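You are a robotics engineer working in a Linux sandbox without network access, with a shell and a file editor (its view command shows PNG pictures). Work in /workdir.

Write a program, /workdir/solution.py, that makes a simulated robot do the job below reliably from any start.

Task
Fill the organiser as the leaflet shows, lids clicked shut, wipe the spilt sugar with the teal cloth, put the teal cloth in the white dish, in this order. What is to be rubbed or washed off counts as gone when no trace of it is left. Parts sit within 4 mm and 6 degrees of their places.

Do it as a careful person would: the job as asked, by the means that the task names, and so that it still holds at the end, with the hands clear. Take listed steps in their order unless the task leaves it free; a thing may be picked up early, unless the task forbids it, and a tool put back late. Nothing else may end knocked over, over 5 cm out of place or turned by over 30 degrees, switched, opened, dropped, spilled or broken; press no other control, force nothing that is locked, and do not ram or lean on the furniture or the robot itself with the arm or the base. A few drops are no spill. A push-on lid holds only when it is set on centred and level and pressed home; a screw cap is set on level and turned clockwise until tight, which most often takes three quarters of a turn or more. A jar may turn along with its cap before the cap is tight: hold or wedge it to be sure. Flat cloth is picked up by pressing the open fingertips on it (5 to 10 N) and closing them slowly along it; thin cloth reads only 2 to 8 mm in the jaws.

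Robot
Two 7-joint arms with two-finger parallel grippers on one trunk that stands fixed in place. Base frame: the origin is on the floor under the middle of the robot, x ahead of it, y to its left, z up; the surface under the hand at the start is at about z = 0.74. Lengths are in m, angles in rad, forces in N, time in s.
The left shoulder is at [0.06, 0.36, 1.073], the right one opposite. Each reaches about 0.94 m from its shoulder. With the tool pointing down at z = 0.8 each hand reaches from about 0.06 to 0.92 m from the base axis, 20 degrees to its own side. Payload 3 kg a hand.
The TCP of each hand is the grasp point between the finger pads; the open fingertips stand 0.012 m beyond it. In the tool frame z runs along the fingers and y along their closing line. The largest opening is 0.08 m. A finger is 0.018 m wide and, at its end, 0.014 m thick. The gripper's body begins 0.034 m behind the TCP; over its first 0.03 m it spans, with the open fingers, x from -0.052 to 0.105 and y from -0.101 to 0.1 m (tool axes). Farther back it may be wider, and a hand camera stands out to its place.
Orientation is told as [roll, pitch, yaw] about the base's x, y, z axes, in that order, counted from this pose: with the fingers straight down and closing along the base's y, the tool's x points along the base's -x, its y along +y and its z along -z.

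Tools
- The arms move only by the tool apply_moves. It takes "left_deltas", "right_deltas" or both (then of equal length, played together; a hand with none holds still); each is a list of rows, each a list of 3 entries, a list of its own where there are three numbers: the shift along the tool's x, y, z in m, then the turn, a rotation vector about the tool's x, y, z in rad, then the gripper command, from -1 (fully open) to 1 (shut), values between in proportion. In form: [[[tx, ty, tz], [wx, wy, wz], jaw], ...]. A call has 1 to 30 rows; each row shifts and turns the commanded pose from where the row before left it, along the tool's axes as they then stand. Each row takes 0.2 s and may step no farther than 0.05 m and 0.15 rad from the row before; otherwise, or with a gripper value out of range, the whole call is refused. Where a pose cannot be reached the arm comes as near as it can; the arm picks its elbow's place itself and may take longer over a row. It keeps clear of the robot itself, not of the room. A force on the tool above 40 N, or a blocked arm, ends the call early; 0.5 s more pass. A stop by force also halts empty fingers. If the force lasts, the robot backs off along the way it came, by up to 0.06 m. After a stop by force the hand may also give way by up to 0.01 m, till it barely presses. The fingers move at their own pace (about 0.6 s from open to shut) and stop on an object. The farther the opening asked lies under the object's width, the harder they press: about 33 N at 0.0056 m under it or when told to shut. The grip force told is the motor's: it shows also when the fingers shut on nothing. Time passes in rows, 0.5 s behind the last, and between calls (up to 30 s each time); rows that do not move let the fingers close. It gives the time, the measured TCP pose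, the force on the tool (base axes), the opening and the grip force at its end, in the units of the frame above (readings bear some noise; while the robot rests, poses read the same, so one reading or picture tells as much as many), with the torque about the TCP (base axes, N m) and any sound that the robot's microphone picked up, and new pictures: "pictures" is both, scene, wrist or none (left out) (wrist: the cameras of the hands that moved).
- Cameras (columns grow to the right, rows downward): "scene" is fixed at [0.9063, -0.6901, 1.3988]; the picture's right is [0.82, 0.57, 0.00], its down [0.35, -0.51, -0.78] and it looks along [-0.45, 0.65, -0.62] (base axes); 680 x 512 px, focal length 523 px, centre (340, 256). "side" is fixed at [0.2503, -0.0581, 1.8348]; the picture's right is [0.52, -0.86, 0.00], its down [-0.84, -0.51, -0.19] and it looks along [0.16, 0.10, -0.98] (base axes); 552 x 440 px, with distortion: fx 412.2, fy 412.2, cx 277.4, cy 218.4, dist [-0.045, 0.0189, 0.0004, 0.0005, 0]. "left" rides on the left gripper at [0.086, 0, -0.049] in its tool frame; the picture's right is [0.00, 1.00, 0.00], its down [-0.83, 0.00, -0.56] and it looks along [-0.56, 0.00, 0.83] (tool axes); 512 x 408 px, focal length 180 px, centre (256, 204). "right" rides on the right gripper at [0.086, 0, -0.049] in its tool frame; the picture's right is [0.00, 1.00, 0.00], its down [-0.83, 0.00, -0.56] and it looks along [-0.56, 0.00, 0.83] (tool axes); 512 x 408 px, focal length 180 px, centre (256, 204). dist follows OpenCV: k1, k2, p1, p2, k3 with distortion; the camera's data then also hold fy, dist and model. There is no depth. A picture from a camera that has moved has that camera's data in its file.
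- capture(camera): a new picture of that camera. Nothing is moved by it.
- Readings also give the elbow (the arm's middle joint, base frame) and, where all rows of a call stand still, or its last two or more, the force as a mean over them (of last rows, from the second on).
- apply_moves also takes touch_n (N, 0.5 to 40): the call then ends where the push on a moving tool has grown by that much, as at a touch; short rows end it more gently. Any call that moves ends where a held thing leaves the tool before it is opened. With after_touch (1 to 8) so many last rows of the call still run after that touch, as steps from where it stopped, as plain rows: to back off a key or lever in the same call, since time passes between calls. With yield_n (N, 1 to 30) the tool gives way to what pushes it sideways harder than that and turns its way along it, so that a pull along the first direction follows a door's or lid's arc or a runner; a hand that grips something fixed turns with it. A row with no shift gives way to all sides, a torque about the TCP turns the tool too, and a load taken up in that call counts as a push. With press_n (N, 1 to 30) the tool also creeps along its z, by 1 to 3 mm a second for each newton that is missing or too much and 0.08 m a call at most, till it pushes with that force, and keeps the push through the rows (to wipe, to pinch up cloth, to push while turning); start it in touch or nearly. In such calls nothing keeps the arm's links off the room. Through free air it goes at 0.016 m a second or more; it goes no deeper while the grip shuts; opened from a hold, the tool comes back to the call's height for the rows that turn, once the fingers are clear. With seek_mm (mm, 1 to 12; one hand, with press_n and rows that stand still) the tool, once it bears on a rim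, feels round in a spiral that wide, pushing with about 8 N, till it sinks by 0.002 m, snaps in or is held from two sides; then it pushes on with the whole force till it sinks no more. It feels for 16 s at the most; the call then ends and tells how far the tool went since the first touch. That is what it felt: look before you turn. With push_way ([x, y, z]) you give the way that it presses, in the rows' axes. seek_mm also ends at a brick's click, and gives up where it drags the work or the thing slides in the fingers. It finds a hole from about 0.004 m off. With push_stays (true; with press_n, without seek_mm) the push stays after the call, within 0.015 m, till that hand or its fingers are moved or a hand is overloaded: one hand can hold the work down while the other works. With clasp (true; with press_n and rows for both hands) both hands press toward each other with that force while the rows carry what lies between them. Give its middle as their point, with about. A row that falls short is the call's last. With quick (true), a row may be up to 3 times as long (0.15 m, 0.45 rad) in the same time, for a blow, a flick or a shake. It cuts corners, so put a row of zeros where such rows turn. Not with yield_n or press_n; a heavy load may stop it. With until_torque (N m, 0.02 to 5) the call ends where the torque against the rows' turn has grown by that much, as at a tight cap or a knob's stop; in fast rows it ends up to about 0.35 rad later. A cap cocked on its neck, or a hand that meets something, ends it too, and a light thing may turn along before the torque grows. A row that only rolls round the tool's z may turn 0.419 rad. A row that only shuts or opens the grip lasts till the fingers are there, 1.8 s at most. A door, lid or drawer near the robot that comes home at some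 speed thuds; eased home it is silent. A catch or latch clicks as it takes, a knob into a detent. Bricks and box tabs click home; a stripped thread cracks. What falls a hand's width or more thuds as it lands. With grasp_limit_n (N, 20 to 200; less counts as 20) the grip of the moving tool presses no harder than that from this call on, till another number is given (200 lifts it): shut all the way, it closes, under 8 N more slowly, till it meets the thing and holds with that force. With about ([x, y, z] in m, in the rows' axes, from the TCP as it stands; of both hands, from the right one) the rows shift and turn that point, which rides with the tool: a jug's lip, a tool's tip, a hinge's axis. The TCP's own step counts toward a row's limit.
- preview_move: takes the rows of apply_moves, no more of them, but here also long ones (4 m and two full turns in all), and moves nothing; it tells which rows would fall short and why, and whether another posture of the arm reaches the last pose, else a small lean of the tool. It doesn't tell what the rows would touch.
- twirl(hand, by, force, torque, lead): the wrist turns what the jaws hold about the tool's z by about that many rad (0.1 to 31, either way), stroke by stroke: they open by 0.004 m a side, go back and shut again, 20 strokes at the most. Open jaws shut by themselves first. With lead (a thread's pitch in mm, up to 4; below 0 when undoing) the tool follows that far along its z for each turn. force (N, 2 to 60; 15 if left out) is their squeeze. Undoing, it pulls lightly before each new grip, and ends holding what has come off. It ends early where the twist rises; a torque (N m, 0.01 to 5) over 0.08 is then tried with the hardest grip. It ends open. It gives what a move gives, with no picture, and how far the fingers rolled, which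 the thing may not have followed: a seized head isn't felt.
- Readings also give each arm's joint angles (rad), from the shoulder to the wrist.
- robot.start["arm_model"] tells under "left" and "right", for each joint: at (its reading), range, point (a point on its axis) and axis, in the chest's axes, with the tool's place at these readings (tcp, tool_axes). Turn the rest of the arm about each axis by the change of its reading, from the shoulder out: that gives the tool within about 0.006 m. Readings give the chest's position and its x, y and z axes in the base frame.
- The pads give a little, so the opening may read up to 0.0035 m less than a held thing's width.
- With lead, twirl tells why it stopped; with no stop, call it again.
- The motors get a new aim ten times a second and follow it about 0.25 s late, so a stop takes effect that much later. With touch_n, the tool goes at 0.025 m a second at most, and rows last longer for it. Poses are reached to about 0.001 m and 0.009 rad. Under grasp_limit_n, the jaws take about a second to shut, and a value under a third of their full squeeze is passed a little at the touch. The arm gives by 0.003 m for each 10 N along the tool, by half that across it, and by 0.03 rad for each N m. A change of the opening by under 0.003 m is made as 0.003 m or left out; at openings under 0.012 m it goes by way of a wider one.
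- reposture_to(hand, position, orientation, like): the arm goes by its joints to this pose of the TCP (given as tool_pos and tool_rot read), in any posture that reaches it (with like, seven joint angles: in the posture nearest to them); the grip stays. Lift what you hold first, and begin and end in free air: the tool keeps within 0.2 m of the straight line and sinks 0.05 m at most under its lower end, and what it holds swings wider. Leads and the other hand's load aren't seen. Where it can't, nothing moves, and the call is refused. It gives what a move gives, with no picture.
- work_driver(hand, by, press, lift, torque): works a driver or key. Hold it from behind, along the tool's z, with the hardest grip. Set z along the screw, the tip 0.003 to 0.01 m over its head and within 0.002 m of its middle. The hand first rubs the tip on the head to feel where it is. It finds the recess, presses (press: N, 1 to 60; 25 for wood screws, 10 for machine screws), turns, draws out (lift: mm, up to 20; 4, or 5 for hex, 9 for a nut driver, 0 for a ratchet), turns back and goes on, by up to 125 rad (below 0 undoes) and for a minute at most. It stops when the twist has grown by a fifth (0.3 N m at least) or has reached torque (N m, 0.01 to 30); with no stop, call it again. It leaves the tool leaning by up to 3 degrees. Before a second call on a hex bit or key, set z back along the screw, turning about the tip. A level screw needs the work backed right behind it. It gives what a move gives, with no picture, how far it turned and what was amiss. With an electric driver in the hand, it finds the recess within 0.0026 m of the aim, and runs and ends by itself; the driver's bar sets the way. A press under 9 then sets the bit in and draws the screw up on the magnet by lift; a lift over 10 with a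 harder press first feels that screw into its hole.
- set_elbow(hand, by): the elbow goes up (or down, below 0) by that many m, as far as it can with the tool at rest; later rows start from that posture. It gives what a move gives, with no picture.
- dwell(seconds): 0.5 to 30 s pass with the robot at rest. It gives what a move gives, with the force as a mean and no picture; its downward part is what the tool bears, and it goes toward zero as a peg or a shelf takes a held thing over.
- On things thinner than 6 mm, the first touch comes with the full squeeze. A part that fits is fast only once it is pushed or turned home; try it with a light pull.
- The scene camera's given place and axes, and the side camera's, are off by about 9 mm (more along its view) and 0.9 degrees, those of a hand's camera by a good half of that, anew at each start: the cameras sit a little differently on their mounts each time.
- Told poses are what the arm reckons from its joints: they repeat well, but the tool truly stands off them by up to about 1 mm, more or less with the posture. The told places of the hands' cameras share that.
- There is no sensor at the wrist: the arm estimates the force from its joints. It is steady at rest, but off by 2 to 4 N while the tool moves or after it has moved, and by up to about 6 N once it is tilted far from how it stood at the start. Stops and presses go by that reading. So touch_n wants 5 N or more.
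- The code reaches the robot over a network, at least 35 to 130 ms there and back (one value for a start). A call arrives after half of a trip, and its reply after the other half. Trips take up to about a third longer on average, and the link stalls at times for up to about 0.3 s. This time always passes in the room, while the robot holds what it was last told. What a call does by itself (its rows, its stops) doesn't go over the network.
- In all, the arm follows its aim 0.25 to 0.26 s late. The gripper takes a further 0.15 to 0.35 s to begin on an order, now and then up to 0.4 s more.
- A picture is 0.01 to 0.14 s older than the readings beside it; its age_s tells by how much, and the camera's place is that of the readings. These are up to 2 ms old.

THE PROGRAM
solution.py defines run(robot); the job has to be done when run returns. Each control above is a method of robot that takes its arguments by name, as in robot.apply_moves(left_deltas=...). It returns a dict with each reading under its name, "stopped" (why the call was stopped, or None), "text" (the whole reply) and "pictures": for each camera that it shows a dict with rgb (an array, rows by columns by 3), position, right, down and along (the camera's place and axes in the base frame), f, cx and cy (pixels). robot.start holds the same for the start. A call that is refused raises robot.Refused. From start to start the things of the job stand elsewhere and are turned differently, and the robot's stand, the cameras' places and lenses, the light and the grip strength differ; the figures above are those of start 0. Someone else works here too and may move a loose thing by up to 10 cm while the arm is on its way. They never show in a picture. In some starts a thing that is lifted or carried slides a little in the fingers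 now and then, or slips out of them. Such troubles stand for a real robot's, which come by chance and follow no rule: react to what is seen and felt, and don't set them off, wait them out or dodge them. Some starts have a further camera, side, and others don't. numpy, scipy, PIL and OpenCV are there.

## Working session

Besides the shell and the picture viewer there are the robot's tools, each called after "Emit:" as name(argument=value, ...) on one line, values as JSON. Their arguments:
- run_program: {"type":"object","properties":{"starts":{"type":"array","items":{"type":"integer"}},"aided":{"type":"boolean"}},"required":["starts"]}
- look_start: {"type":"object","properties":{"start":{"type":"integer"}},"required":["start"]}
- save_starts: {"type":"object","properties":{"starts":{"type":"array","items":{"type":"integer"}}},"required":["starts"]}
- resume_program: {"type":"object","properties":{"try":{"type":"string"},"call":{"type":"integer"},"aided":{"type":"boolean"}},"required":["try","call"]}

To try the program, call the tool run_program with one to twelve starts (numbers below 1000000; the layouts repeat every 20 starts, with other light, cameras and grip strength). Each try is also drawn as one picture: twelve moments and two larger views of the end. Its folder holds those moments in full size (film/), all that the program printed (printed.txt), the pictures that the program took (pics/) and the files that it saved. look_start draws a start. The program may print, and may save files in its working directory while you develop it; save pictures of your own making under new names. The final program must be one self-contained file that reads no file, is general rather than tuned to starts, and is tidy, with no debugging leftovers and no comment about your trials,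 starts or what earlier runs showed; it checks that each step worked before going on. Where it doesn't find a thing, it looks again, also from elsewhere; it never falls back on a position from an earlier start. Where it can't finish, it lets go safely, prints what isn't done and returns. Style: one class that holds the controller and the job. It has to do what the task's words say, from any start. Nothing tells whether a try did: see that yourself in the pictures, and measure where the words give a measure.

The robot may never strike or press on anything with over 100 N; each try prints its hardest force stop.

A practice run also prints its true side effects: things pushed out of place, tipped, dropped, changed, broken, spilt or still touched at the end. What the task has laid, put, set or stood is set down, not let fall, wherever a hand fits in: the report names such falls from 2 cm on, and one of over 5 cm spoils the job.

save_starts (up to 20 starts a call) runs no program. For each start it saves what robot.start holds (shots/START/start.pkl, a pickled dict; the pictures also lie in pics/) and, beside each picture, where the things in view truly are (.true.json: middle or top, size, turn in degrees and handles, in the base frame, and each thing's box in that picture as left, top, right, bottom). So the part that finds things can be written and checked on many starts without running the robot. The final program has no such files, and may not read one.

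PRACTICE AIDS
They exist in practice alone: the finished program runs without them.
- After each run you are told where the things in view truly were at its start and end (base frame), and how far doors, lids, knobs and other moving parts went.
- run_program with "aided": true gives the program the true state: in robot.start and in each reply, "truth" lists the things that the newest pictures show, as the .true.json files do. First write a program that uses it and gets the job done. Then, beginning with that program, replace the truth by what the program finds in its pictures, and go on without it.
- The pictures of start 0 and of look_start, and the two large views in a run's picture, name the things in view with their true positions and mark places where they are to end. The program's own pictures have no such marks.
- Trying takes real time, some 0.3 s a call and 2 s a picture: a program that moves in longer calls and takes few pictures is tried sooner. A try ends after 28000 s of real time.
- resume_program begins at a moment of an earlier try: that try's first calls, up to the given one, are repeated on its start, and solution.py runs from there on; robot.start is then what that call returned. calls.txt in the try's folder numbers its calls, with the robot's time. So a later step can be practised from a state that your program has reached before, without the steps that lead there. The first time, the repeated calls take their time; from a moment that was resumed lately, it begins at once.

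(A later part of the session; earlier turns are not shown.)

```bash
cd /workdir; python3 -c "
import json,glob,pickle
for s in range(20):
    print('---',s)
    seen={}
    for c in ['scene','side','left','right']:
        try: t=json.load(open(f'shots/{s}/pics/000_{c}.true.json'))
        except: print('no',c); continue
        for th in t['things']:
            if 'centre' in th: seen.setdefault(th['name'],th)
    d=pickle.load(open(f'shots/{s}/start.pkl','rb'))
    print(d['left_tool_pos'],d['right_tool_pos'],d['chest position'],d['pictures']['scene']['position'],d['pictures']['scene']['f'],d['pictures']['left']['f'], d['pictures']['scene']['rgb'].shape)
    for n,th in sorted(seen.items()):
        print('  ',n,th['centre'],th.get('size'),th.get('yaw'),th.get('tilt'),th.get('foot_top_z'), th.get('top_z',''))
"
```

```text
--- 0
[0.5475, 0.2367, 0.9856] [0.4775, -0.1928, 0.9898] [-0.0, 0.0001, 1.0729] [ 0.9063 -0.6901  1.3988] 522.6 180.3 (512, 680, 3)
   leaflet [0.855, -0.086, 0.873] [0.42, 0.193, 0.265] -95.0 0 [0.74, 1.005] 
   peach flask [0.59, -0.14, 0.8] [0.056, 0.056, 0.12] -136.0 0 [0.74, 0.86] 
   soy sauce cruet [0.375, -0.175, 0.783] [0.04, 0.04, 0.086] -163.0 0 [0.74, 0.826] 
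   spilt sugar [0.395, 0.0, 0.74] [0.14, 0.09, 0.001] 90.0 0 [0.74, 0.741] 
   teal cloth [0.378, 0.341, 0.745] None None None None 0.759
   tissue cover [0.623, 0.268, 0.762] [0.131, 0.059, 0.044] 151.0 0 [0.74, 0.784] 
   tissue holder [0.395, 0.191, 0.755] [0.131, 0.059, 0.03] 170.0 0 [0.74, 0.77] 
   tissue pack [0.327, 0.037, 0.763] [0.113, 0.041, 0.046] 86.0 0 [0.74, 0.786] 
   toothpick cap [0.302, -0.17, 0.752] [0.035, 0.035, 0.024] -11.0 0 [0.74, 0.764] 
   toothpick pot [0.398, -0.328, 0.77] [0.034, 0.034, 0.061] -118.0 0 [0.74, 0.801] 
   vinegar cruet [0.395, -0.026, 0.783] [0.04, 0.04, 0.086] -53.0 0 [0.74, 0.826] 
   white dish [0.542, -0.348, 0.748] [0.17, 0.16, 0.016] -92.0 0 [0.74, 0.756] 
--- 1
[0.5427, 0.208, 1.0247] [0.4997, -0.238, 1.0073] [0.0001, -0.0, 1.0729] [ 0.7832 -1.2339  2.1156] 703.4 180.3 (512, 680, 3)
   peach flask [0.517, 0.07, 0.8] [0.056, 0.056, 0.12] 98.0 0 [0.74, 0.86] 
   soy sauce cruet [0.468, -0.514, 0.783] [0.04, 0.04, 0.086] 83.0 0 [0.74, 0.826] 
   spilt sugar [0.495, -0.1, 0.74] [0.14, 0.09, 0.001] 90.0 0 [0.74, 0.741] 
   teal cloth [0.478, 0.241, 0.745] None None None None 0.759
   tissue cover [0.616, 0.125, 0.762] [0.131, 0.059, 0.044] -94.0 0 [0.74, 0.784] 
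   tissue holder [0.741, 0.265, 0.755] [0.131, 0.059, 0.03] -33.0 0 [0.74, 0.77] 
   tissue pack [0.517, -0.146, 0.763] [0.113, 0.041, 0.046] 110.0 0 [0.74, 0.786] 
   toothpick cap [0.439, -0.162, 0.752] [0.035, 0.035, 0.024] 25.0 0 [0.74, 0.764] 
   toothpick pot [0.541, -0.404, 0.77] [0.034, 0.034, 0.061] -152.0 0 [0.74, 0.801] 
   vinegar cruet [0.635, -0.26, 0.783] [0.04, 0.04, 0.086] 96.0 0 [0.74, 0.826] 
   white dish [0.678, -0.415, 0.748] [0.17, 0.16, 0.016] -93.0 0 [0.74, 0.756] 
--- 2
[0.506, 0.2282, 1.0463] [0.5127, -0.2059, 0.9906] [0.0001, 0.0, 1.073] [ 0.0788 -0.8137  1.3859] 647.4 180.3 (512, 680, 3)
   leaflet [0.851, -0.134, 0.873] [0.42, 0.193, 0.265] -94.0 0 [0.74, 1.005] 
   peach flask [0.344, -0.2, 0.8] [0.056, 0.056, 0.12] -155.0 0 [0.74, 0.86] 
   soy sauce cruet [0.457, 0.003, 0.783] [0.04, 0.04, 0.086] 124.0 0 [0.74, 0.826] 
   spilt sugar [0.395, -0.1, 0.74] [0.14, 0.09, 0.001] 90.0 0 [0.74, 0.741] 
   teal cloth [0.378, 0.241, 0.745] None None None None 0.759
   tissue cover [0.656, 0.284, 0.762] [0.131, 0.059, 0.044] 81.0 0 [0.74, 0.784] 
   tissue holder [0.64, 0.115, 0.755] [0.131, 0.059, 0.03] 34.0 0 [0.74, 0.77] 
   tissue pack [0.371, 0.12, 0.763] [0.113, 0.041, 0.046] 153.0 0 [0.74, 0.786] 
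   toothpick cap [0.685, -0.112, 0.752] [0.035, 0.035, 0.024] -82.0 0 [0.74, 0.764] 
   toothpick pot [0.341, -0.409, 0.77] [0.034, 0.034, 0.061] -1.0 0 [0.74, 0.801] 
   vinegar cruet [0.491, 0.1, 0.783] [0.04, 0.04, 0.086] -107.0 0 [0.74, 0.826] 
   white dish [0.522, -0.409, 0.748] [0.17, 0.16, 0.016] -44.0 0 [0.74, 0.756] 
--- 3
[0.5762, 0.1342, 1.0174] [0.5594, -0.3516, 1.0068] [0.0, 0.0, 1.073] [-0.0427 -0.699   1.4851] 703.4 180.3 (512, 680, 3)
   leaflet [0.793, -0.01, 0.873] [0.42, 0.193, 0.265] -90.0 0 [0.74, 1.005] 
   peach flask [0.408, -0.137, 0.8] [0.056, 0.056, 0.12] -153.0 0 [0.74, 0.86] 
   soy sauce cruet [0.54, -0.263, 0.783] [0.04, 0.04, 0.086] 137.0 0 [0.74, 0.826] 
   spilt sugar [0.345, -0.1, 0.74] [0.14, 0.09, 0.001] 90.0 0 [0.74, 0.741] 
   teal cloth [0.328, 0.241, 0.745] None None None None 0.759
   tissue cover [0.579, 0.211, 0.762] [0.131, 0.059, 0.044] -165.0 0 [0.74, 0.784] 
   tissue holder [0.577, 0.107, 0.755] [0.131, 0.059, 0.03] 6.0 0 [0.74, 0.77] 
   tissue pack [0.395, 0.049, 0.763] [0.113, 0.041, 0.046] -65.0 0 [0.74, 0.786] 
   toothpick cap [0.316, -0.253, 0.752] [0.035, 0.035, 0.024] -118.0 0 [0.74, 0.764] 
   toothpick pot [0.303, -0.349, 0.77] [0.034, 0.034, 0.061] 57.0 0 [0.74, 0.801] 
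   vinegar cruet [0.435, -0.273, 0.783] [0.04, 0.04, 0.086] -103.0 0 [0.74, 0.826] 
   white dish [0.48, -0.416, 0.748] [0.17, 0.16, 0.016] -99.0 0 [0.74, 0.756] 
--- 4
[0.5072, 0.1444, 0.996] [0.4962, -0.3069, 1.0093] [0.0002, 0.0001, 1.0728] [-0.0846 -1.3905  1.8384] 703.4 180.3 (512, 680, 3)
   peach flask [0.456, -0.143, 0.8] [0.056, 0.056, 0.12] 171.0 0 [0.74, 0.86] 
   soy sauce cruet [0.428, -0.304, 0.783] [0.04, 0.04, 0.086] -5.0 0 [0.74, 0.826] 
   spilt sugar [0.445, -0.1, 0.74] [0.14, 0.09, 0.001] 90.0 0 [0.74, 0.741] 
   teal cloth [0.428, 0.241, 0.745] None None None None 0.759
   tissue cover [0.634, 0.262, 0.762] [0.131, 0.059, 0.044] -8.0 0 [0.74, 0.784] 
   tissue holder [0.764, 0.077, 0.755] [0.131, 0.059, 0.03] 94.0 0 [0.74, 0.77] 
   tissue pack [0.463, 0.064, 0.763] [0.113, 0.041, 0.046] 30.0 0 [0.74, 0.786] 
   toothpick cap [0.552, -0.329, 0.752] [0.035, 0.035, 0.024] -21.0 0 [0.74, 0.764] 
   toothpick pot [0.479, -0.47, 0.77] [0.034, 0.034, 0.061] -23.0 0 [0.74, 0.801] 
   vinegar cruet [0.437, -0.059, 0.783] [0.04, 0.04, 0.086] -16.0 0 [0.74, 0.826] 
   white dish [0.708, -0.378, 0.748] [0.17, 0.16, 0.016] -96.0 0 [0.74, 0.756] 
--- 5
[0.458, 0.238, 1.0633] [0.5679, -0.2186, 1.0246] [-0.0001, 0.0001, 1.073] [0.1437 0.6808 1.3364] 538.2 180.3 (512, 680, 3)
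   peach flask [0.773, 0.214, 0.8] [0.056, 0.056, 0.12] -60.0 0 [0.74, 0.86] 
   soy sauce cruet [0.482, -0.012, 0.783] [0.04, 0.04, 0.086] 171.0 0 [0.74, 0.826] 
   spilt sugar [0.545, 0.0, 0.74] [0.14, 0.09, 0.001] 90.0 0 [0.74, 0.741] 
   teal cloth [0.528, 0.341, 0.745] None None None None 0.759
   tissue cover [0.463, 0.114, 0.762] [0.131, 0.059, 0.044] 90.0 0 [0.74, 0.784] 
   tissue holder [0.828, 0.364, 0.755] [0.131, 0.059, 0.03] -167.0 0 [0.74, 0.77] 
   tissue pack [0.63, 0.187, 0.763] [0.113, 0.041, 0.046] -105.0 0 [0.74, 0.786] 
   toothpick cap [0.452, -0.17, 0.752] [0.035, 0.035, 0.024] -152.0 0 [0.74, 0.764] 
   toothpick pot [0.732, -0.37, 0.77] [0.034, 0.034, 0.061] 47.0 0 [0.74, 0.801] 
   vinegar cruet [0.524, -0.111, 0.783] [0.04, 0.04, 0.086] -88.0 0 [0.74, 0.826] 
   white dish [0.669, -0.199, 0.748] [0.17, 0.16, 0.016] 82.0 0 [0.74, 0.756] 
--- 6
[0.5541, 0.1373, 1.0417] [0.4091, -0.335, 1.0846] [-0.0002, 0.0, 1.0731] [ 0.9324 -1.3394  2.0511] 703.4 180.3 (512, 680, 3)
   peach flask [0.553, -0.428, 0.8] [0.056, 0.056, 0.12] -62.0 0 [0.74, 0.86] 
   soy sauce cruet [0.6, 0.029, 0.783] [0.04, 0.04, 0.086] 105.0 0 [0.74, 0.826] 
   spilt sugar [0.545, -0.15, 0.74] [0.14, 0.09, 0.001] 90.0 0 [0.74, 0.741] 
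   teal cloth [0.528, 0.191, 0.745] None None None None 0.759
   tissue cover [0.65, 0.162, 0.762] [0.131, 0.059, 0.044] -87.0 0 [0.74, 0.784] 
   tissue holder [0.8, 0.066, 0.755] [0.131, 0.059, 0.03] -28.0 0 [0.74, 0.77] 
   tissue pack [0.579, -0.055, 0.763] [0.113, 0.041, 0.046] 26.0 0 [0.74, 0.786] 
   toothpick cap [0.53, -0.147, 0.752] [0.035, 0.035, 0.024] 131.0 0 [0.74, 0.764] 
   toothpick pot [0.495, -0.556, 0.77] [0.034, 0.034, 0.061] -143.0 0 [0.74, 0.801] 
   vinegar cruet [0.59, -0.349, 0.783] [0.04, 0.04, 0.086] -105.0 0 [0.74, 0.826] 
--- 7
[0.59, 0.1924, 1.0488] [0.4857, -0.2043, 1.0752] [0.0002, -0.0002, 1.073] [ 0.2033 -0.9456  1.6874] 703.4 180.3 (512, 680, 3)
   peach flask [0.55, -0.016, 0.8] [0.056, 0.056, 0.12] 125.0 0 [0.74, 0.86] 
   soy sauce cruet [0.459, -0.067, 0.783] [0.04, 0.04, 0.086] 76.0 0 [0.74, 0.826] 
   spilt sugar [0.495, -0.05, 0.74] [0.14, 0.09, 0.001] 90.0 0 [0.74, 0.741] 
   teal cloth [0.478, 0.291, 0.745] None None None None 0.759
   tissue cover [0.619, 0.18, 0.762] [0.131, 0.059, 0.044] -113.0 0 [0.74, 0.784] 
   tissue holder [0.741, 0.189, 0.755] [0.131, 0.059, 0.03] -73.0 0 [0.74, 0.77] 
   tissue pack [0.475, 0.114, 0.763] [0.113, 0.041, 0.046] 113.0 0 [0.74, 0.786] 
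   toothpick cap [0.445, 0.004, 0.752] [0.035, 0.035, 0.024] -28.0 0 [0.74, 0.764] 
   toothpick pot [0.487, -0.335, 0.77] [0.034, 0.034, 0.061] 22.0 0 [0.74, 0.801] 
   vinegar cruet [0.454, -0.17, 0.783] [0.04, 0.04, 0.086] 115.0 0 [0.74, 0.826] 
   white dish [0.648, -0.296, 0.748] [0.17, 0.16, 0.016] 91.0 0 [0.74, 0.756] 
--- 8
[0.5842, 0.3248, 1.0076] [0.6022, -0.2877, 1.0607] [-0.0001, -0.0001, 1.0729] [ 0.2247 -0.7082  1.4038] 607.5 180.3 (512, 680, 3)
   leaflet [0.84, -0.087, 0.873] [0.42, 0.193, 0.265] -92.0 0 [0.74, 1.005] 
   peach flask [0.355, -0.231, 0.8] [0.056, 0.056, 0.12] 113.0 0 [0.74, 0.86] 
   soy sauce cruet [0.429, -0.009, 0.783] [0.04, 0.04, 0.086] 26.0 0 [0.74, 0.826] 
   spilt sugar [0.395, -0.05, 0.74] [0.14, 0.09, 0.001] 90.0 0 [0.74, 0.741] 
   teal cloth [0.378, 0.291, 0.745] None None None None 0.759
   tissue cover [0.549, 0.29, 0.762] [0.131, 0.059, 0.044] -97.0 0 [0.74, 0.784] 
   tissue holder [0.701, 0.21, 0.755] [0.131, 0.059, 0.03] 34.0 0 [0.74, 0.77] 
   tissue pack [0.438, 0.121, 0.763] [0.113, 0.041, 0.046] 105.0 0 [0.74, 0.786] 
   toothpick cap [0.505, -0.331, 0.752] [0.035, 0.035, 0.024] 131.0 0 [0.74, 0.764] 
   toothpick pot [0.351, -0.079, 0.77] [0.034, 0.034, 0.061] -152.0 0 [0.74, 0.801] 
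   vinegar cruet [0.349, 0.036, 0.783] [0.04, 0.04, 0.086] 153.0 0 [0.74, 0.826] 
   white dish [0.631, -0.247, 0.748] [0.17, 0.16, 0.016] -90.0 0 [0.74, 0.756] 
--- 9
[0.6348, 0.282, 1.0277] [0.5126, -0.2842, 1.0072] [0.0001, -0.0001, 1.0729] [ 0.8598 -0.6912  1.4852] 465.1 180.3 (512, 680, 3)
   leaflet [0.932, 0.078, 0.873] [0.42, 0.193, 0.265] -91.0 0 [0.74, 1.005] 
   peach flask [0.529, -0.129, 0.8] [0.056, 0.056, 0.12] -145.0 0 [0.74, 0.86] 
   soy sauce cruet [0.562, -0.039, 0.783] [0.04, 0.04, 0.086] -123.0 0 [0.74, 0.826] 
   spilt sugar [0.495, -0.05, 0.74] [0.14, 0.09, 0.001] 90.0 0 [0.74, 0.741] 
   teal cloth [0.478, 0.291, 0.745] None None None None 0.759
   tissue cover [0.606, 0.231, 0.762] [0.131, 0.059, 0.044] -88.0 0 [0.74, 0.784] 
   tissue holder [0.732, 0.207, 0.755] [0.131, 0.059, 0.03] -133.0 0 [0.74, 0.77] 
   tissue pack [0.465, 0.015, 0.763] [0.113, 0.041, 0.046] 128.0 0 [0.74, 0.786] 
   toothpick cap [0.427, -0.222, 0.752] [0.035, 0.035, 0.024] -36.0 0 [0.74, 0.764] 
   toothpick pot [0.509, -0.312, 0.77] [0.034, 0.034, 0.061] -90.0 0 [0.74, 0.801] 
   vinegar cruet [0.525, -0.415, 0.783] [0.04, 0.04, 0.086] -44.0 0 [0.74, 0.826] 
   white dish [0.697, -0.312, 0.748] [0.17, 0.16, 0.016] 32.0 0 [0.74, 0.756] 
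--- 10
[0.6161, 0.3014, 0.9902] [0.5565, -0.1728, 1.0731] [-0.0, 0.0001, 1.073] [0.2794 0.7601 1.4468] 601.6 180.3 (512, 680, 3)
   leaflet [0.701, -0.001, 0.873] [0.42, 0.193, 0.265] -96.0 0 [0.74, 1.005] 
   peach flask [0.416, -0.165, 0.8] [0.056, 0.056, 0.12] 97.0 0 [0.74, 0.86] 
   soy sauce cruet [0.501, -0.12, 0.783] [0.04, 0.04, 0.086] 150.0 0 [0.74, 0.826] 
   spilt sugar [0.345, 0.0, 0.74] [0.14, 0.09, 0.001] 90.0 0 [0.74, 0.741] 
   teal cloth [0.328, 0.341, 0.745] None None None None 0.759
   tissue cover [0.396, 0.184, 0.762] [0.131, 0.059, 0.044] -76.0 0 [0.74, 0.784] 
   tissue holder [0.592, 0.346, 0.755] [0.131, 0.059, 0.03] 142.0 0 [0.74, 0.77] 
   tissue pack [0.332, 0.044, 0.763] [0.113, 0.041, 0.046] -24.0 0 [0.74, 0.786] 
   toothpick cap [0.317, -0.324, 0.752] [0.035, 0.035, 0.024] -111.0 0 [0.74, 0.764] 
   toothpick pot [0.297, -0.13, 0.77] [0.034, 0.034, 0.061] 87.0 0 [0.74, 0.801] 
   vinegar cruet [0.262, -0.046, 0.783] [0.04, 0.04, 0.086] 57.0 0 [0.74, 0.826] 
   white dish [0.473, -0.367, 0.748] [0.17, 0.16, 0.016] 170.0 0 [0.74, 0.756] 
--- 11
[0.5168, 0.1737, 1.0597] [0.5537, -0.2601, 1.0296] [0.0, -0.0, 1.0729] [0.9962 0.5075 1.5606] 558.7 180.3 (512, 680, 3)
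   peach flask [0.536, -0.177, 0.8] [0.056, 0.056, 0.12] -124.0 0 [0.74, 0.86] 
   soy sauce cruet [0.568, -0.001, 0.783] [0.04, 0.04, 0.086] 53.0 0 [0.74, 0.826] 
   spilt sugar [0.495, -0.1, 0.74] [0.14, 0.09, 0.001] 90.0 0 [0.74, 0.741] 
   teal cloth [0.478, 0.241, 0.745] None None None None 0.759
   tissue cover [0.681, 0.339, 0.762] [0.131, 0.059, 0.044] -69.0 0 [0.74, 0.784] 
   tissue holder [0.731, 0.144, 0.755] [0.131, 0.059, 0.03] 47.0 0 [0.74, 0.77] 
   tissue pack [0.462, 0.072, 0.763] [0.113, 0.041, 0.046] 108.0 0 [0.74, 0.786] 
   toothpick cap [0.41, -0.2, 0.752] [0.035, 0.035, 0.024] -45.0 0 [0.74, 0.764] 
   toothpick pot [0.482, -0.327, 0.77] [0.034, 0.034, 0.061] 79.0 0 [0.74, 0.801] 
   vinegar cruet [0.632, -0.231, 0.783] [0.04, 0.04, 0.086] -63.0 0 [0.74, 0.826] 
   white dish [0.663, -0.461, 0.748] [0.17, 0.16, 0.016] -82.0 0 [0.74, 0.756] 
--- 12
[0.4614, 0.2628, 0.9962] [0.6132, -0.2683, 1.0188] [0.0, 0.0, 1.0728] [0.8376 0.4886 1.5938] 472.2 180.3 (512, 680, 3)
   leaflet [0.901, -0.036, 0.873] [0.42, 0.193, 0.265] -92.0 0 [0.74, 1.005] 
   peach flask [0.467, -0.044, 0.8] [0.056, 0.056, 0.12] -146.0 0 [0.74, 0.86] 
   soy sauce cruet [0.695, -0.164, 0.783] [0.04, 0.04, 0.086] -39.0 0 [0.74, 0.826] 
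   spilt sugar [0.445, 0.0, 0.74] [0.14, 0.09, 0.001] 90.0 0 [0.74, 0.741] 
   teal cloth [0.428, 0.341, 0.745] None None None None 0.759
   tissue cover [0.589, 0.34, 0.762] [0.131, 0.059, 0.044] -78.0 0 [0.74, 0.784] 
   tissue holder [0.792, 0.26, 0.755] [0.131, 0.059, 0.03] 92.0 0 [0.74, 0.77] 
   tissue pack [0.459, 0.079, 0.763] [0.113, 0.041, 0.046] -76.0 0 [0.74, 0.786] 
   toothpick cap [0.472, -0.182, 0.752] [0.035, 0.035, 0.024] -87.0 0 [0.74, 0.764] 
   toothpick pot [0.559, -0.138, 0.77] [0.034, 0.034, 0.061] 20.0 0 [0.74, 0.801] 
   vinegar cruet [0.397, -0.195, 0.783] [0.04, 0.04, 0.086] -135.0 0 [0.74, 0.826] 
   white dish [0.519, -0.341, 0.748] [0.17, 0.16, 0.016] -77.0 0 [0.74, 0.756] 
--- 13
[0.5637, 0.2319, 1.0561] [0.5968, -0.3313, 1.0153] [-0.0003, -0.0, 1.0729] [0.8046 0.5723 1.5542] 581.7 180.3 (512, 680, 3)
   peach flask [0.464, -0.128, 0.8] [0.056, 0.056, 0.12] -168.0 0 [0.74, 0.86] 
   soy sauce cruet [0.52, -0.303, 0.783] [0.04, 0.04, 0.086] -135.0 0 [0.74, 0.826] 
   spilt sugar [0.545, -0.05, 0.74] [0.14, 0.09, 0.001] 90.0 0 [0.74, 0.741] 
   teal cloth [0.528, 0.291, 0.745] None None None None 0.759
   tissue cover [0.523, 0.128, 0.762] [0.131, 0.059, 0.044] 1.0 0 [0.74, 0.784] 
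   tissue holder [0.654, 0.168, 0.755] [0.131, 0.059, 0.03] -107.0 0 [0.74, 0.77] 
   tissue pack [0.615, 0.019, 0.763] [0.113, 0.041, 0.046] -95.0 0 [0.74, 0.786] 
   toothpick cap [0.714, -0.184, 0.752] [0.035, 0.035, 0.024] -156.0 0 [0.74, 0.764] 
   toothpick pot [0.562, -0.448, 0.77] [0.034, 0.034, 0.061] 0.0 0 [0.74, 0.801] 
   vinegar cruet [0.536, -0.034, 0.783] [0.04, 0.04, 0.086] -143.0 0 [0.74, 0.826] 
   white dish [0.716, -0.381, 0.748] [0.17, 0.16, 0.016] -112.0 0 [0.74, 0.756] 
--- 14
[0.6293, 0.241, 1.0173] [0.6072, -0.2569, 1.004] [-0.0, 0.0, 1.0733] [-0.0028 -0.7488  1.4193] 670.8 180.3 (512, 680, 3)
   leaflet [0.893, -0.084, 0.873] [0.42, 0.193, 0.265] -86.0 0 [0.74, 1.005] 
   peach flask [0.463, -0.137, 0.8] [0.056, 0.056, 0.12] 103.0 0 [0.74, 0.86] 
   soy sauce cruet [0.719, -0.22, 0.783] [0.04, 0.04, 0.086] -29.0 0 [0.74, 0.826] 
   spilt sugar [0.445, -0.1, 0.74] [0.14, 0.09, 0.001] 90.0 0 [0.74, 0.741] 
   teal cloth [0.428, 0.241, 0.745] None None None None 0.759
   tissue cover [0.69, 0.133, 0.762] [0.131, 0.059, 0.044] 39.0 0 [0.74, 0.784] 
   tissue holder [0.693, 0.265, 0.755] [0.131, 0.059, 0.03] 5.0 0 [0.74, 0.77] 
   tissue pack [0.573, 0.189, 0.763] [0.113, 0.041, 0.046] 81.0 0 [0.74, 0.786] 
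   toothpick cap [0.434, -0.297, 0.752] [0.035, 0.035, 0.024] 129.0 0 [0.74, 0.764] 
   toothpick pot [0.398, -0.444, 0.77] [0.034, 0.034, 0.061] -126.0 0 [0.74, 0.801] 
   vinegar cruet [0.506, 0.012, 0.783] [0.04, 0.04, 0.086] 114.0 0 [0.74, 0.826] 
   white dish [0.569, -0.46, 0.748] [0.17, 0.16, 0.016] -68.0 0 [0.74, 0.756] 
--- 15
[0.5398, 0.298, 1.0451] [0.6019, -0.2366, 1.0342] [-0.0001, 0.0001, 1.073] [0.9255 0.4923 1.6243] 532.8 180.3 (512, 680, 3)
   peach flask [0.527, -0.193, 0.8] [0.056, 0.056, 0.12] -157.0 0 [0.74, 0.86] 
   soy sauce cruet [0.612, -0.039, 0.783] [0.04, 0.04, 0.086] 22.0 0 [0.74, 0.826] 
   spilt sugar [0.545, 0.05, 0.74] [0.14, 0.09, 0.001] 90.0 0 [0.74, 0.741] 
   teal cloth [0.528, 0.391, 0.745] None None None None 0.759
   tissue cover [0.62, 0.246, 0.762] [0.131, 0.059, 0.044] -113.0 0 [0.74, 0.784] 
   tissue holder [0.811, 0.26, 0.755] [0.131, 0.059, 0.03] 86.0 0 [0.74, 0.77] 
   tissue pack [0.498, 0.177, 0.763] [0.113, 0.041, 0.046] 127.0 0 [0.74, 0.786] 
   toothpick cap [0.502, -0.276, 0.752] [0.035, 0.035, 0.024] 43.0 0 [0.74, 0.764] 
   toothpick pot [0.556, 0.037, 0.77] [0.034, 0.034, 0.061] 43.0 0 [0.74, 0.801] 
   vinegar cruet [0.443, -0.13, 0.783] [0.04, 0.04, 0.086] -37.0 0 [0.74, 0.826] 
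   white dish [0.735, -0.281, 0.748] [0.17, 0.16, 0.016] -74.0 0 [0.74, 0.756] 
--- 16
[0.5522, 0.2963, 1.0615] [0.463, -0.2484, 0.9946] [-0.0001, -0.0001, 1.0731] [ 0.7701 -0.806   1.4931] 469.8 180.3 (512, 680, 3)
   peach flask [0.43, -0.052, 0.8] [0.056, 0.056, 0.12] 62.0 0 [0.74, 0.86] 
   soy sauce cruet [0.439, -0.214, 0.783] [0.04, 0.04, 0.086] -28.0 0 [0.74, 0.826] 
   spilt sugar [0.445, -0.05, 0.74] [0.14, 0.09, 0.001] 90.0 0 [0.74, 0.741] 
   teal cloth [0.428, 0.291, 0.745] None None None None 0.759
   tissue cover [0.583, 0.282, 0.762] [0.131, 0.059, 0.044] 14.0 0 [0.74, 0.784] 
   tissue holder [0.74, 0.212, 0.755] [0.131, 0.059, 0.03] 128.0 0 [0.74, 0.77] 
   tissue pack [0.468, 0.125, 0.763] [0.113, 0.041, 0.046] -128.0 0 [0.74, 0.786] 
   toothpick cap [0.587, -0.173, 0.752] [0.035, 0.035, 0.024] -23.0 0 [0.74, 0.764] 
   toothpick pot [0.537, -0.26, 0.77] [0.034, 0.034, 0.061] -169.0 0 [0.74, 0.801] 
   vinegar cruet [0.383, -0.133, 0.783] [0.04, 0.04, 0.086] -157.0 0 [0.74, 0.826] 
   white dish [0.712, -0.374, 0.748] [0.17, 0.16, 0.016] -68.0 0 [0.74, 0.756] 
--- 17
[0.4723, 0.3103, 1.0115] [0.4816, -0.0568, 1.0124] [-0.0, -0.0002, 1.0729] [ 0.8709 -0.4512  1.6268] 460.8 180.3 (512, 680, 3)
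   leaflet [0.821, -0.023, 0.873] [0.42, 0.193, 0.265] -91.0 0 [0.74, 1.005] 
   peach flask [0.381, 0.214, 0.8] [0.056, 0.056, 0.12] -67.0 0 [0.74, 0.86] 
   soy sauce cruet [0.496, -0.027, 0.783] [0.04, 0.04, 0.086] 41.0 0 [0.74, 0.826] 
   spilt sugar [0.445, 0.05, 0.74] [0.14, 0.09, 0.001] 90.0 0 [0.74, 0.741] 
   teal cloth [0.428, 0.391, 0.745] None None None None 0.759
   tissue cover [0.555, 0.368, 0.762] [0.131, 0.059, 0.044] -105.0 0 [0.74, 0.784] 
   tissue holder [0.741, 0.302, 0.755] [0.131, 0.059, 0.03] -142.0 0 [0.74, 0.77] 
   tissue pack [0.533, 0.252, 0.763] [0.113, 0.041, 0.046] 179.0 0 [0.74, 0.786] 
   toothpick cap [0.626, -0.116, 0.752] [0.035, 0.035, 0.024] 92.0 0 [0.74, 0.764] 
   toothpick pot [0.515, -0.157, 0.77] [0.034, 0.034, 0.061] -170.0 0 [0.74, 0.801] 
   vinegar cruet [0.436, -0.177, 0.783] [0.04, 0.04, 0.086] -143.0 0 [0.74, 0.826] 
   white dish [0.529, -0.335, 0.748] [0.17, 0.16, 0.016] 99.0 0 [0.74, 0.756] 
--- 18
[0.4587, 0.288, 1.04] [0.5542, -0.1166, 1.0767] [0.0001, -0.0001, 1.073] [ 0.0429 -0.6872  1.4215] 588.7 180.3 (512, 680, 3)
   leaflet [0.831, 0.015, 0.873] [0.42, 0.193, 0.265] -96.0 0 [0.74, 1.005] 
   peach flask [0.299, -0.004, 0.8] [0.056, 0.056, 0.12] 176.0 0 [0.74, 0.86] 
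   soy sauce cruet [0.387, -0.068, 0.783] [0.04, 0.04, 0.086] -97.0 0 [0.74, 0.826] 
   spilt sugar [0.395, -0.05, 0.74] [0.14, 0.09, 0.001] 90.0 0 [0.74, 0.741] 
   teal cloth [0.378, 0.291, 0.745] None None None None 0.759
   tissue cover [0.503, 0.374, 0.762] [0.131, 0.059, 0.044] 95.0 0 [0.74, 0.784] 
   tissue holder [0.614, 0.256, 0.755] [0.131, 0.059, 0.03] 68.0 0 [0.74, 0.77] 
   tissue pack [0.448, 0.108, 0.763] [0.113, 0.041, 0.046] -71.0 0 [0.74, 0.786] 
   toothpick cap [0.344, -0.19, 0.752] [0.035, 0.035, 0.024] 74.0 0 [0.74, 0.764] 
   toothpick pot [0.377, -0.389, 0.77] [0.034, 0.034, 0.061] 149.0 0 [0.74, 0.801] 
   vinegar cruet [0.364, 0.162, 0.783] [0.04, 0.04, 0.086] -136.0 0 [0.74, 0.826] 
   white dish [0.584, -0.294, 0.748] [0.17, 0.16, 0.016] -69.0 0 [0.74, 0.756] 
--- 19
[0.5557, 0.2588, 1.0515] [0.5979, -0.2715, 1.0058] [-0.0001, -0.0001, 1.0729] [ 0.2214 -0.7891  1.4465] 596.2 180.3 (512, 680, 3)
   leaflet [0.826, -0.085, 0.873] [0.42, 0.193, 0.265] -78.0 0 [0.74, 1.005] 
   peach flask [0.371, -0.125, 0.8] [0.056, 0.056, 0.12] -163.0 0 [0.74, 0.86] 
   soy sauce cruet [0.494, -0.238, 0.783] [0.04, 0.04, 0.086] 71.0 0 [0.74, 0.826] 
   spilt sugar [0.395, -0.05, 0.74] [0.14, 0.09, 0.001] 90.0 0 [0.74, 0.741] 
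   teal cloth [0.378, 0.291, 0.745] None None None None 0.759
   tissue cover [0.53, 0.239, 0.762] [0.131, 0.059, 0.044] -90.0 0 [0.74, 0.784] 
   tissue holder [0.623, 0.222, 0.755] [0.131, 0.059, 0.03] 101.0 0 [0.74, 0.77] 
   tissue pack [0.401, 0.047, 0.763] [0.113, 0.041, 0.046] -18.0 0 [0.74, 0.786] 
   toothpick cap [0.451, -0.062, 0.752] [0.035, 0.035, 0.024] -155.0 0 [0.74, 0.764] 
   toothpick pot [0.38, -0.364, 0.77] [0.034, 0.034, 0.061] 18.0 0 [0.74, 0.801] 
   vinegar cruet [0.38, -0.03, 0.783] [0.04, 0.04, 0.086] 94.0 0 [0.74, 0.826] 
   white dish [0.573, -0.388, 0.748] [0.17, 0.16, 0.016] -95.0 0 [0.74, 0.756] 
```

```bash
cd /workdir; mkdir -p tmp; python3 -c "
import pickle,cv2,numpy as np
ims=[]
for s in range(20):
    d=pickle.load(open(f'shots/{s}/start.pkl','rb'))
    im=d['pictures']['scene']['rgb'][:,:,::-1].copy()
    im=cv2.resize(im,(680,512))
    cv2.putText(im,str(s),(5,30),0,1,(0,255,255),2)
    ims.append(im)
for k in range(0,20,6):
    g=ims[k:k+6]
    while len(g)<6: g.append(np.zeros_like(ims[0]))
    cv2.imwrite(f'tmp/scene{k}.png',np.vstack([np.hstack(g[:3]),np.hstack(g[3:])]))
"
```

```text
(no output)
```

View /workdir/tmp/scene0.png

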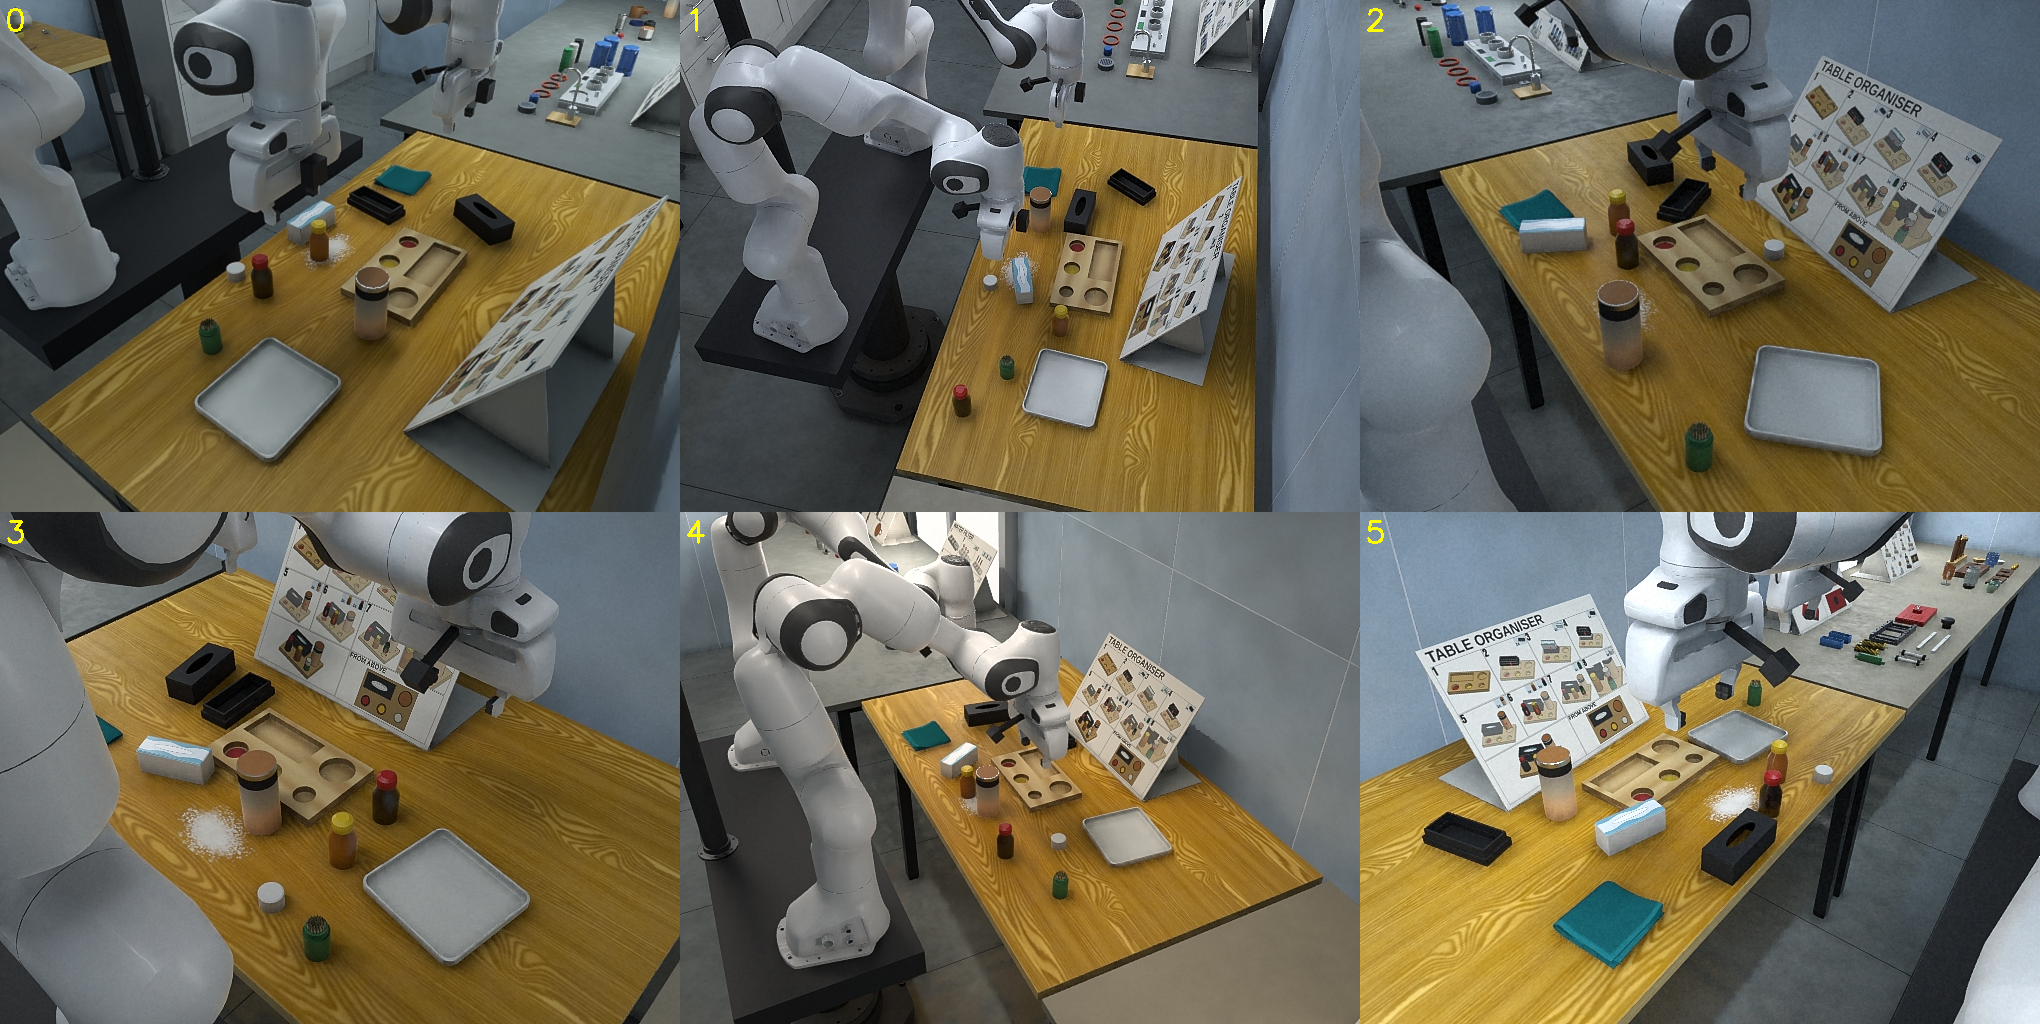

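View /workdir/tmp/scene6.png

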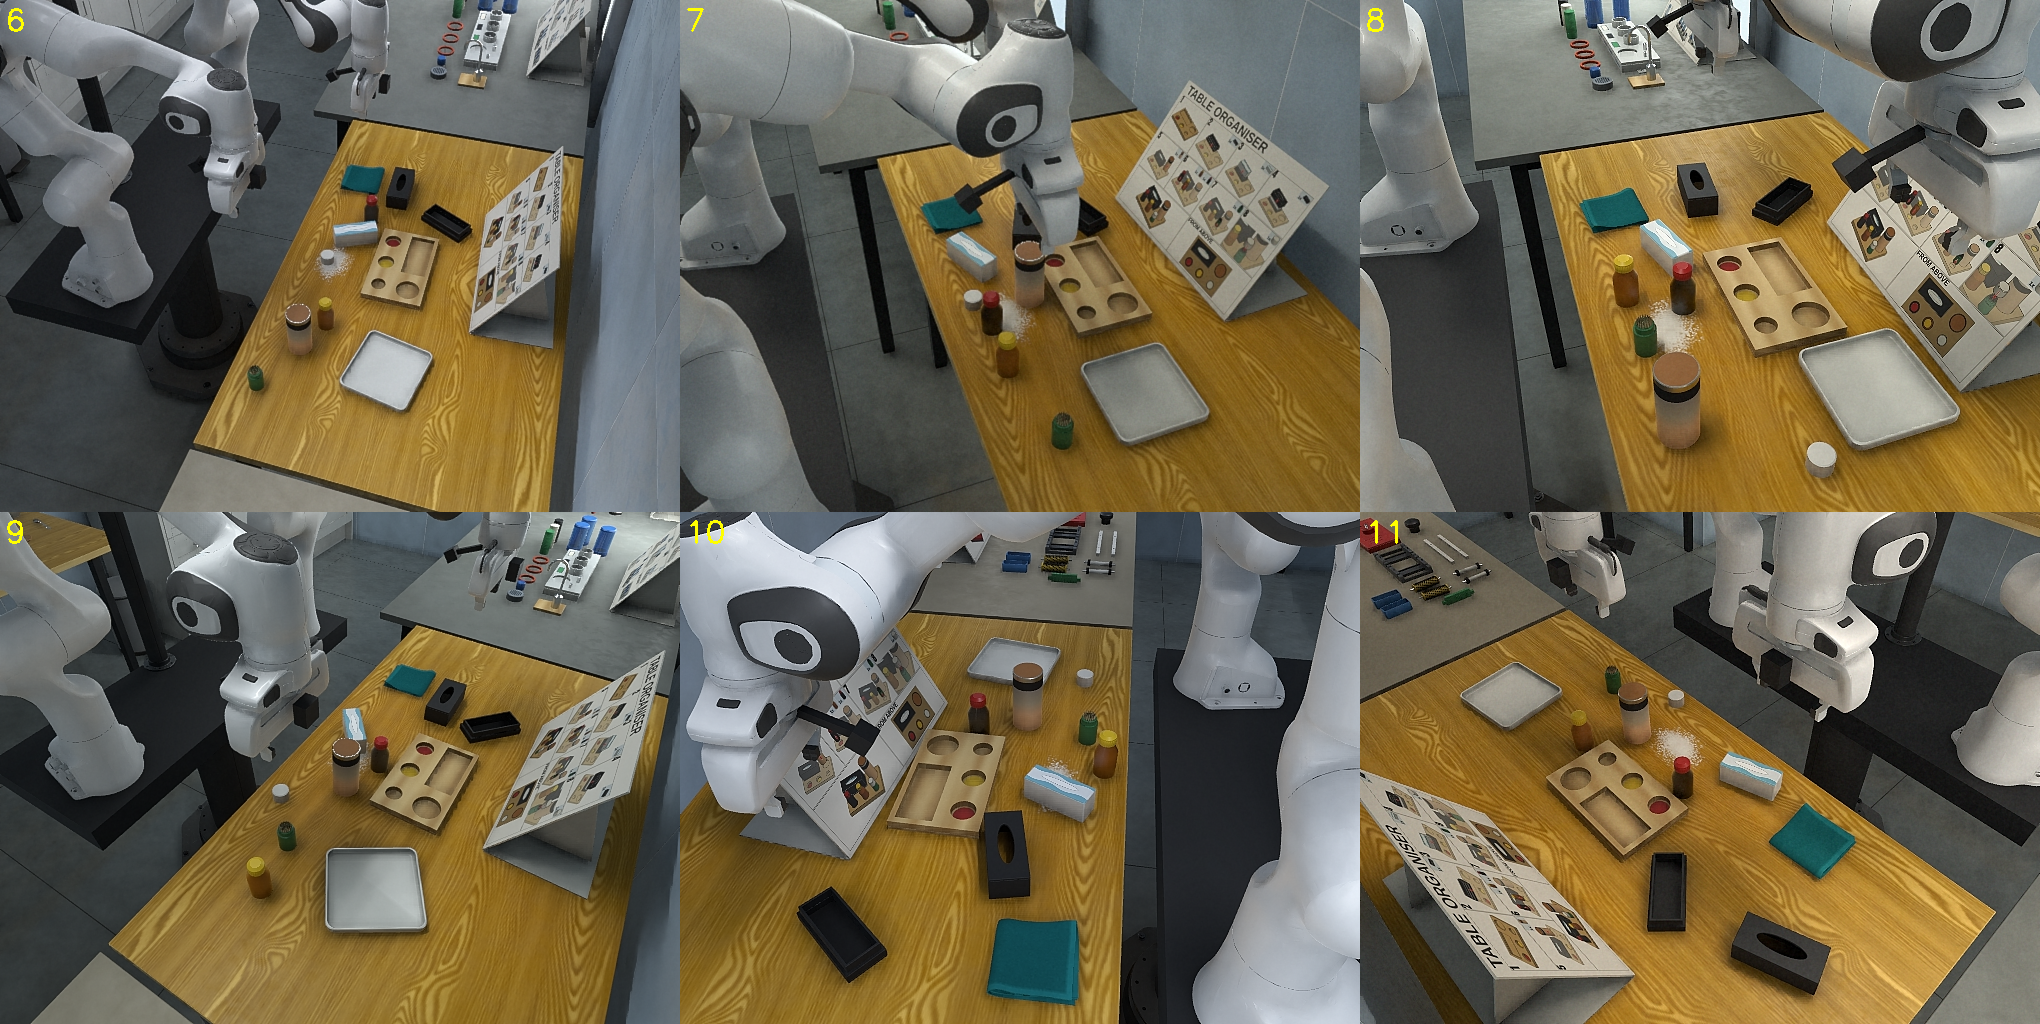

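View /workdir/tmp/scene12.png

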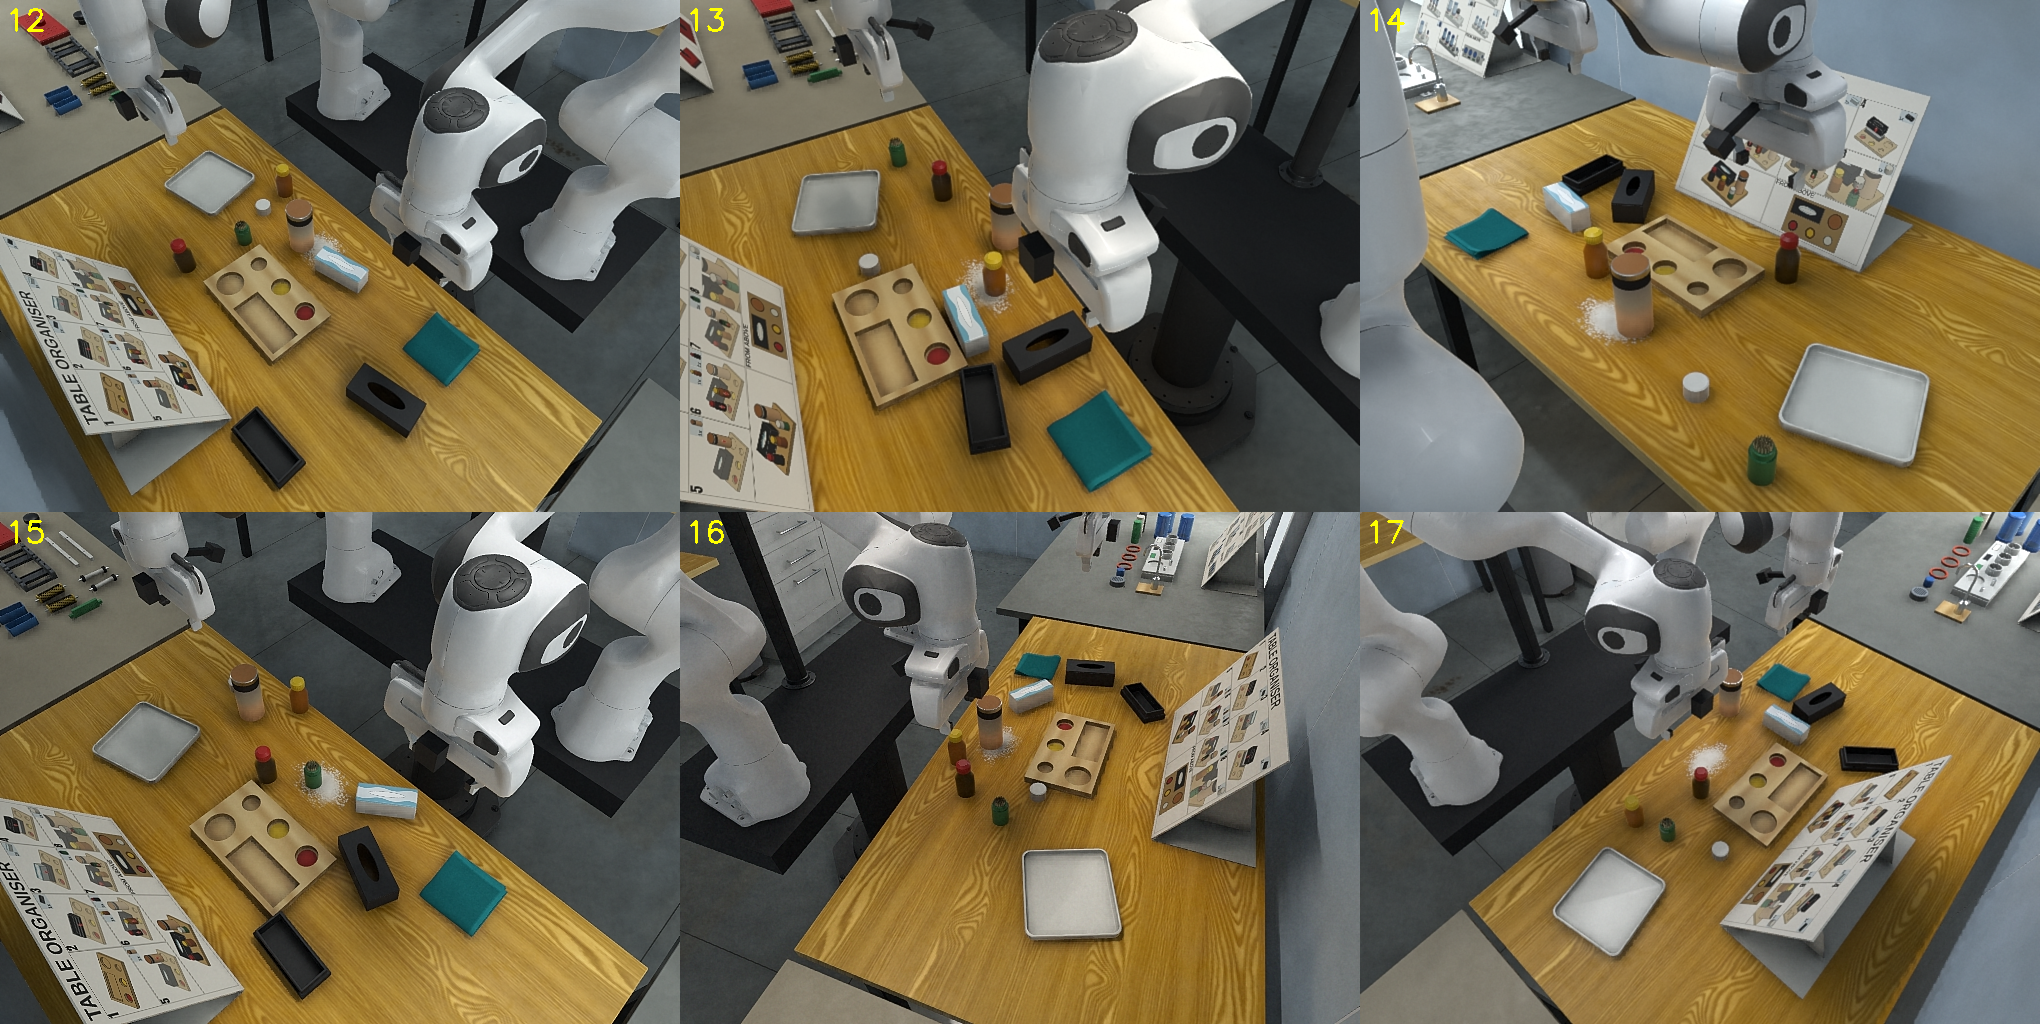

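```bash
cd /workdir; cat > solution.py <<'EOF'
import numpy as np, pickle
from scipy.spatial.transform import Rotation as Rot
R0=np.diag([-1.,1,-1])
def rot(rpy): return Rot.from_euler('xyz',rpy).as_matrix()@R0
class B:
    def __init__(s,robot):
        s.r=robot; s.last=robot.start; s.jaw={'left':-1,'right':-1}; s.n=0
    def pose(s,h): return np.array(s.last[h+'_tool_pos']),rot(s.last[h+'_tool_rot'])
    def move(s,h,p,R,**k):
        p0,Ra=s.pose(h); p=np.array(p,float)
        w=Rot.from_matrix(Ra.T@R).as_rotvec()
        n=int(max(1,np.ceil(np.linalg.norm(p-p0)/0.04),np.ceil(np.linalg.norm(w)/0.14)))
        rows=[]
        for i in range(n):
            Ri=Ra@Rot.from_rotvec(w*i/n).as_matrix()
            rows.append([list(Ri.T@(p-p0)/n),list(w/n),s.jaw[h]])
        s.last=s.r.apply_moves(**{h+'_deltas':rows},**k)
        print(h,p,s.last[h+'_tool_pos'],s.last[h+'_tool_rot'],s.last['stopped'])
    def snap(s,c):
        r=s.r.capture(camera=c)
        print(r['text'])
        pickle.dump(r['pictures'][c],open(f'snap{s.n}.pkl','wb')); s.n+=1
def run(robot):
    b=B(robot)
    print([x for x in dir(robot) if not x.startswith('_')])
    b.move('left',[0.45,0.4,1.05],rot([0,0,0]))
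    for y in (-0.19,-0.08,0.03):
        b.move('right',[0.72,y,0.97],rot([0,-0.45,0]))
        b.snap('right')
        b.move('right',[0.74,y,0.90],rot([0,-0.45,0]))
        b.snap('right')
        b.move('right',[0.70,y,0.97],rot([0,-0.45,0]))
    b.move('right',[0.6,0.0,0.95],rot([0,0,0]))
    b.snap('right')
    b.move('right',[0.6,0.0,0.95],rot([0,0.55,0]))
    b.snap('right')
EOF
```

```text
(no output)
```

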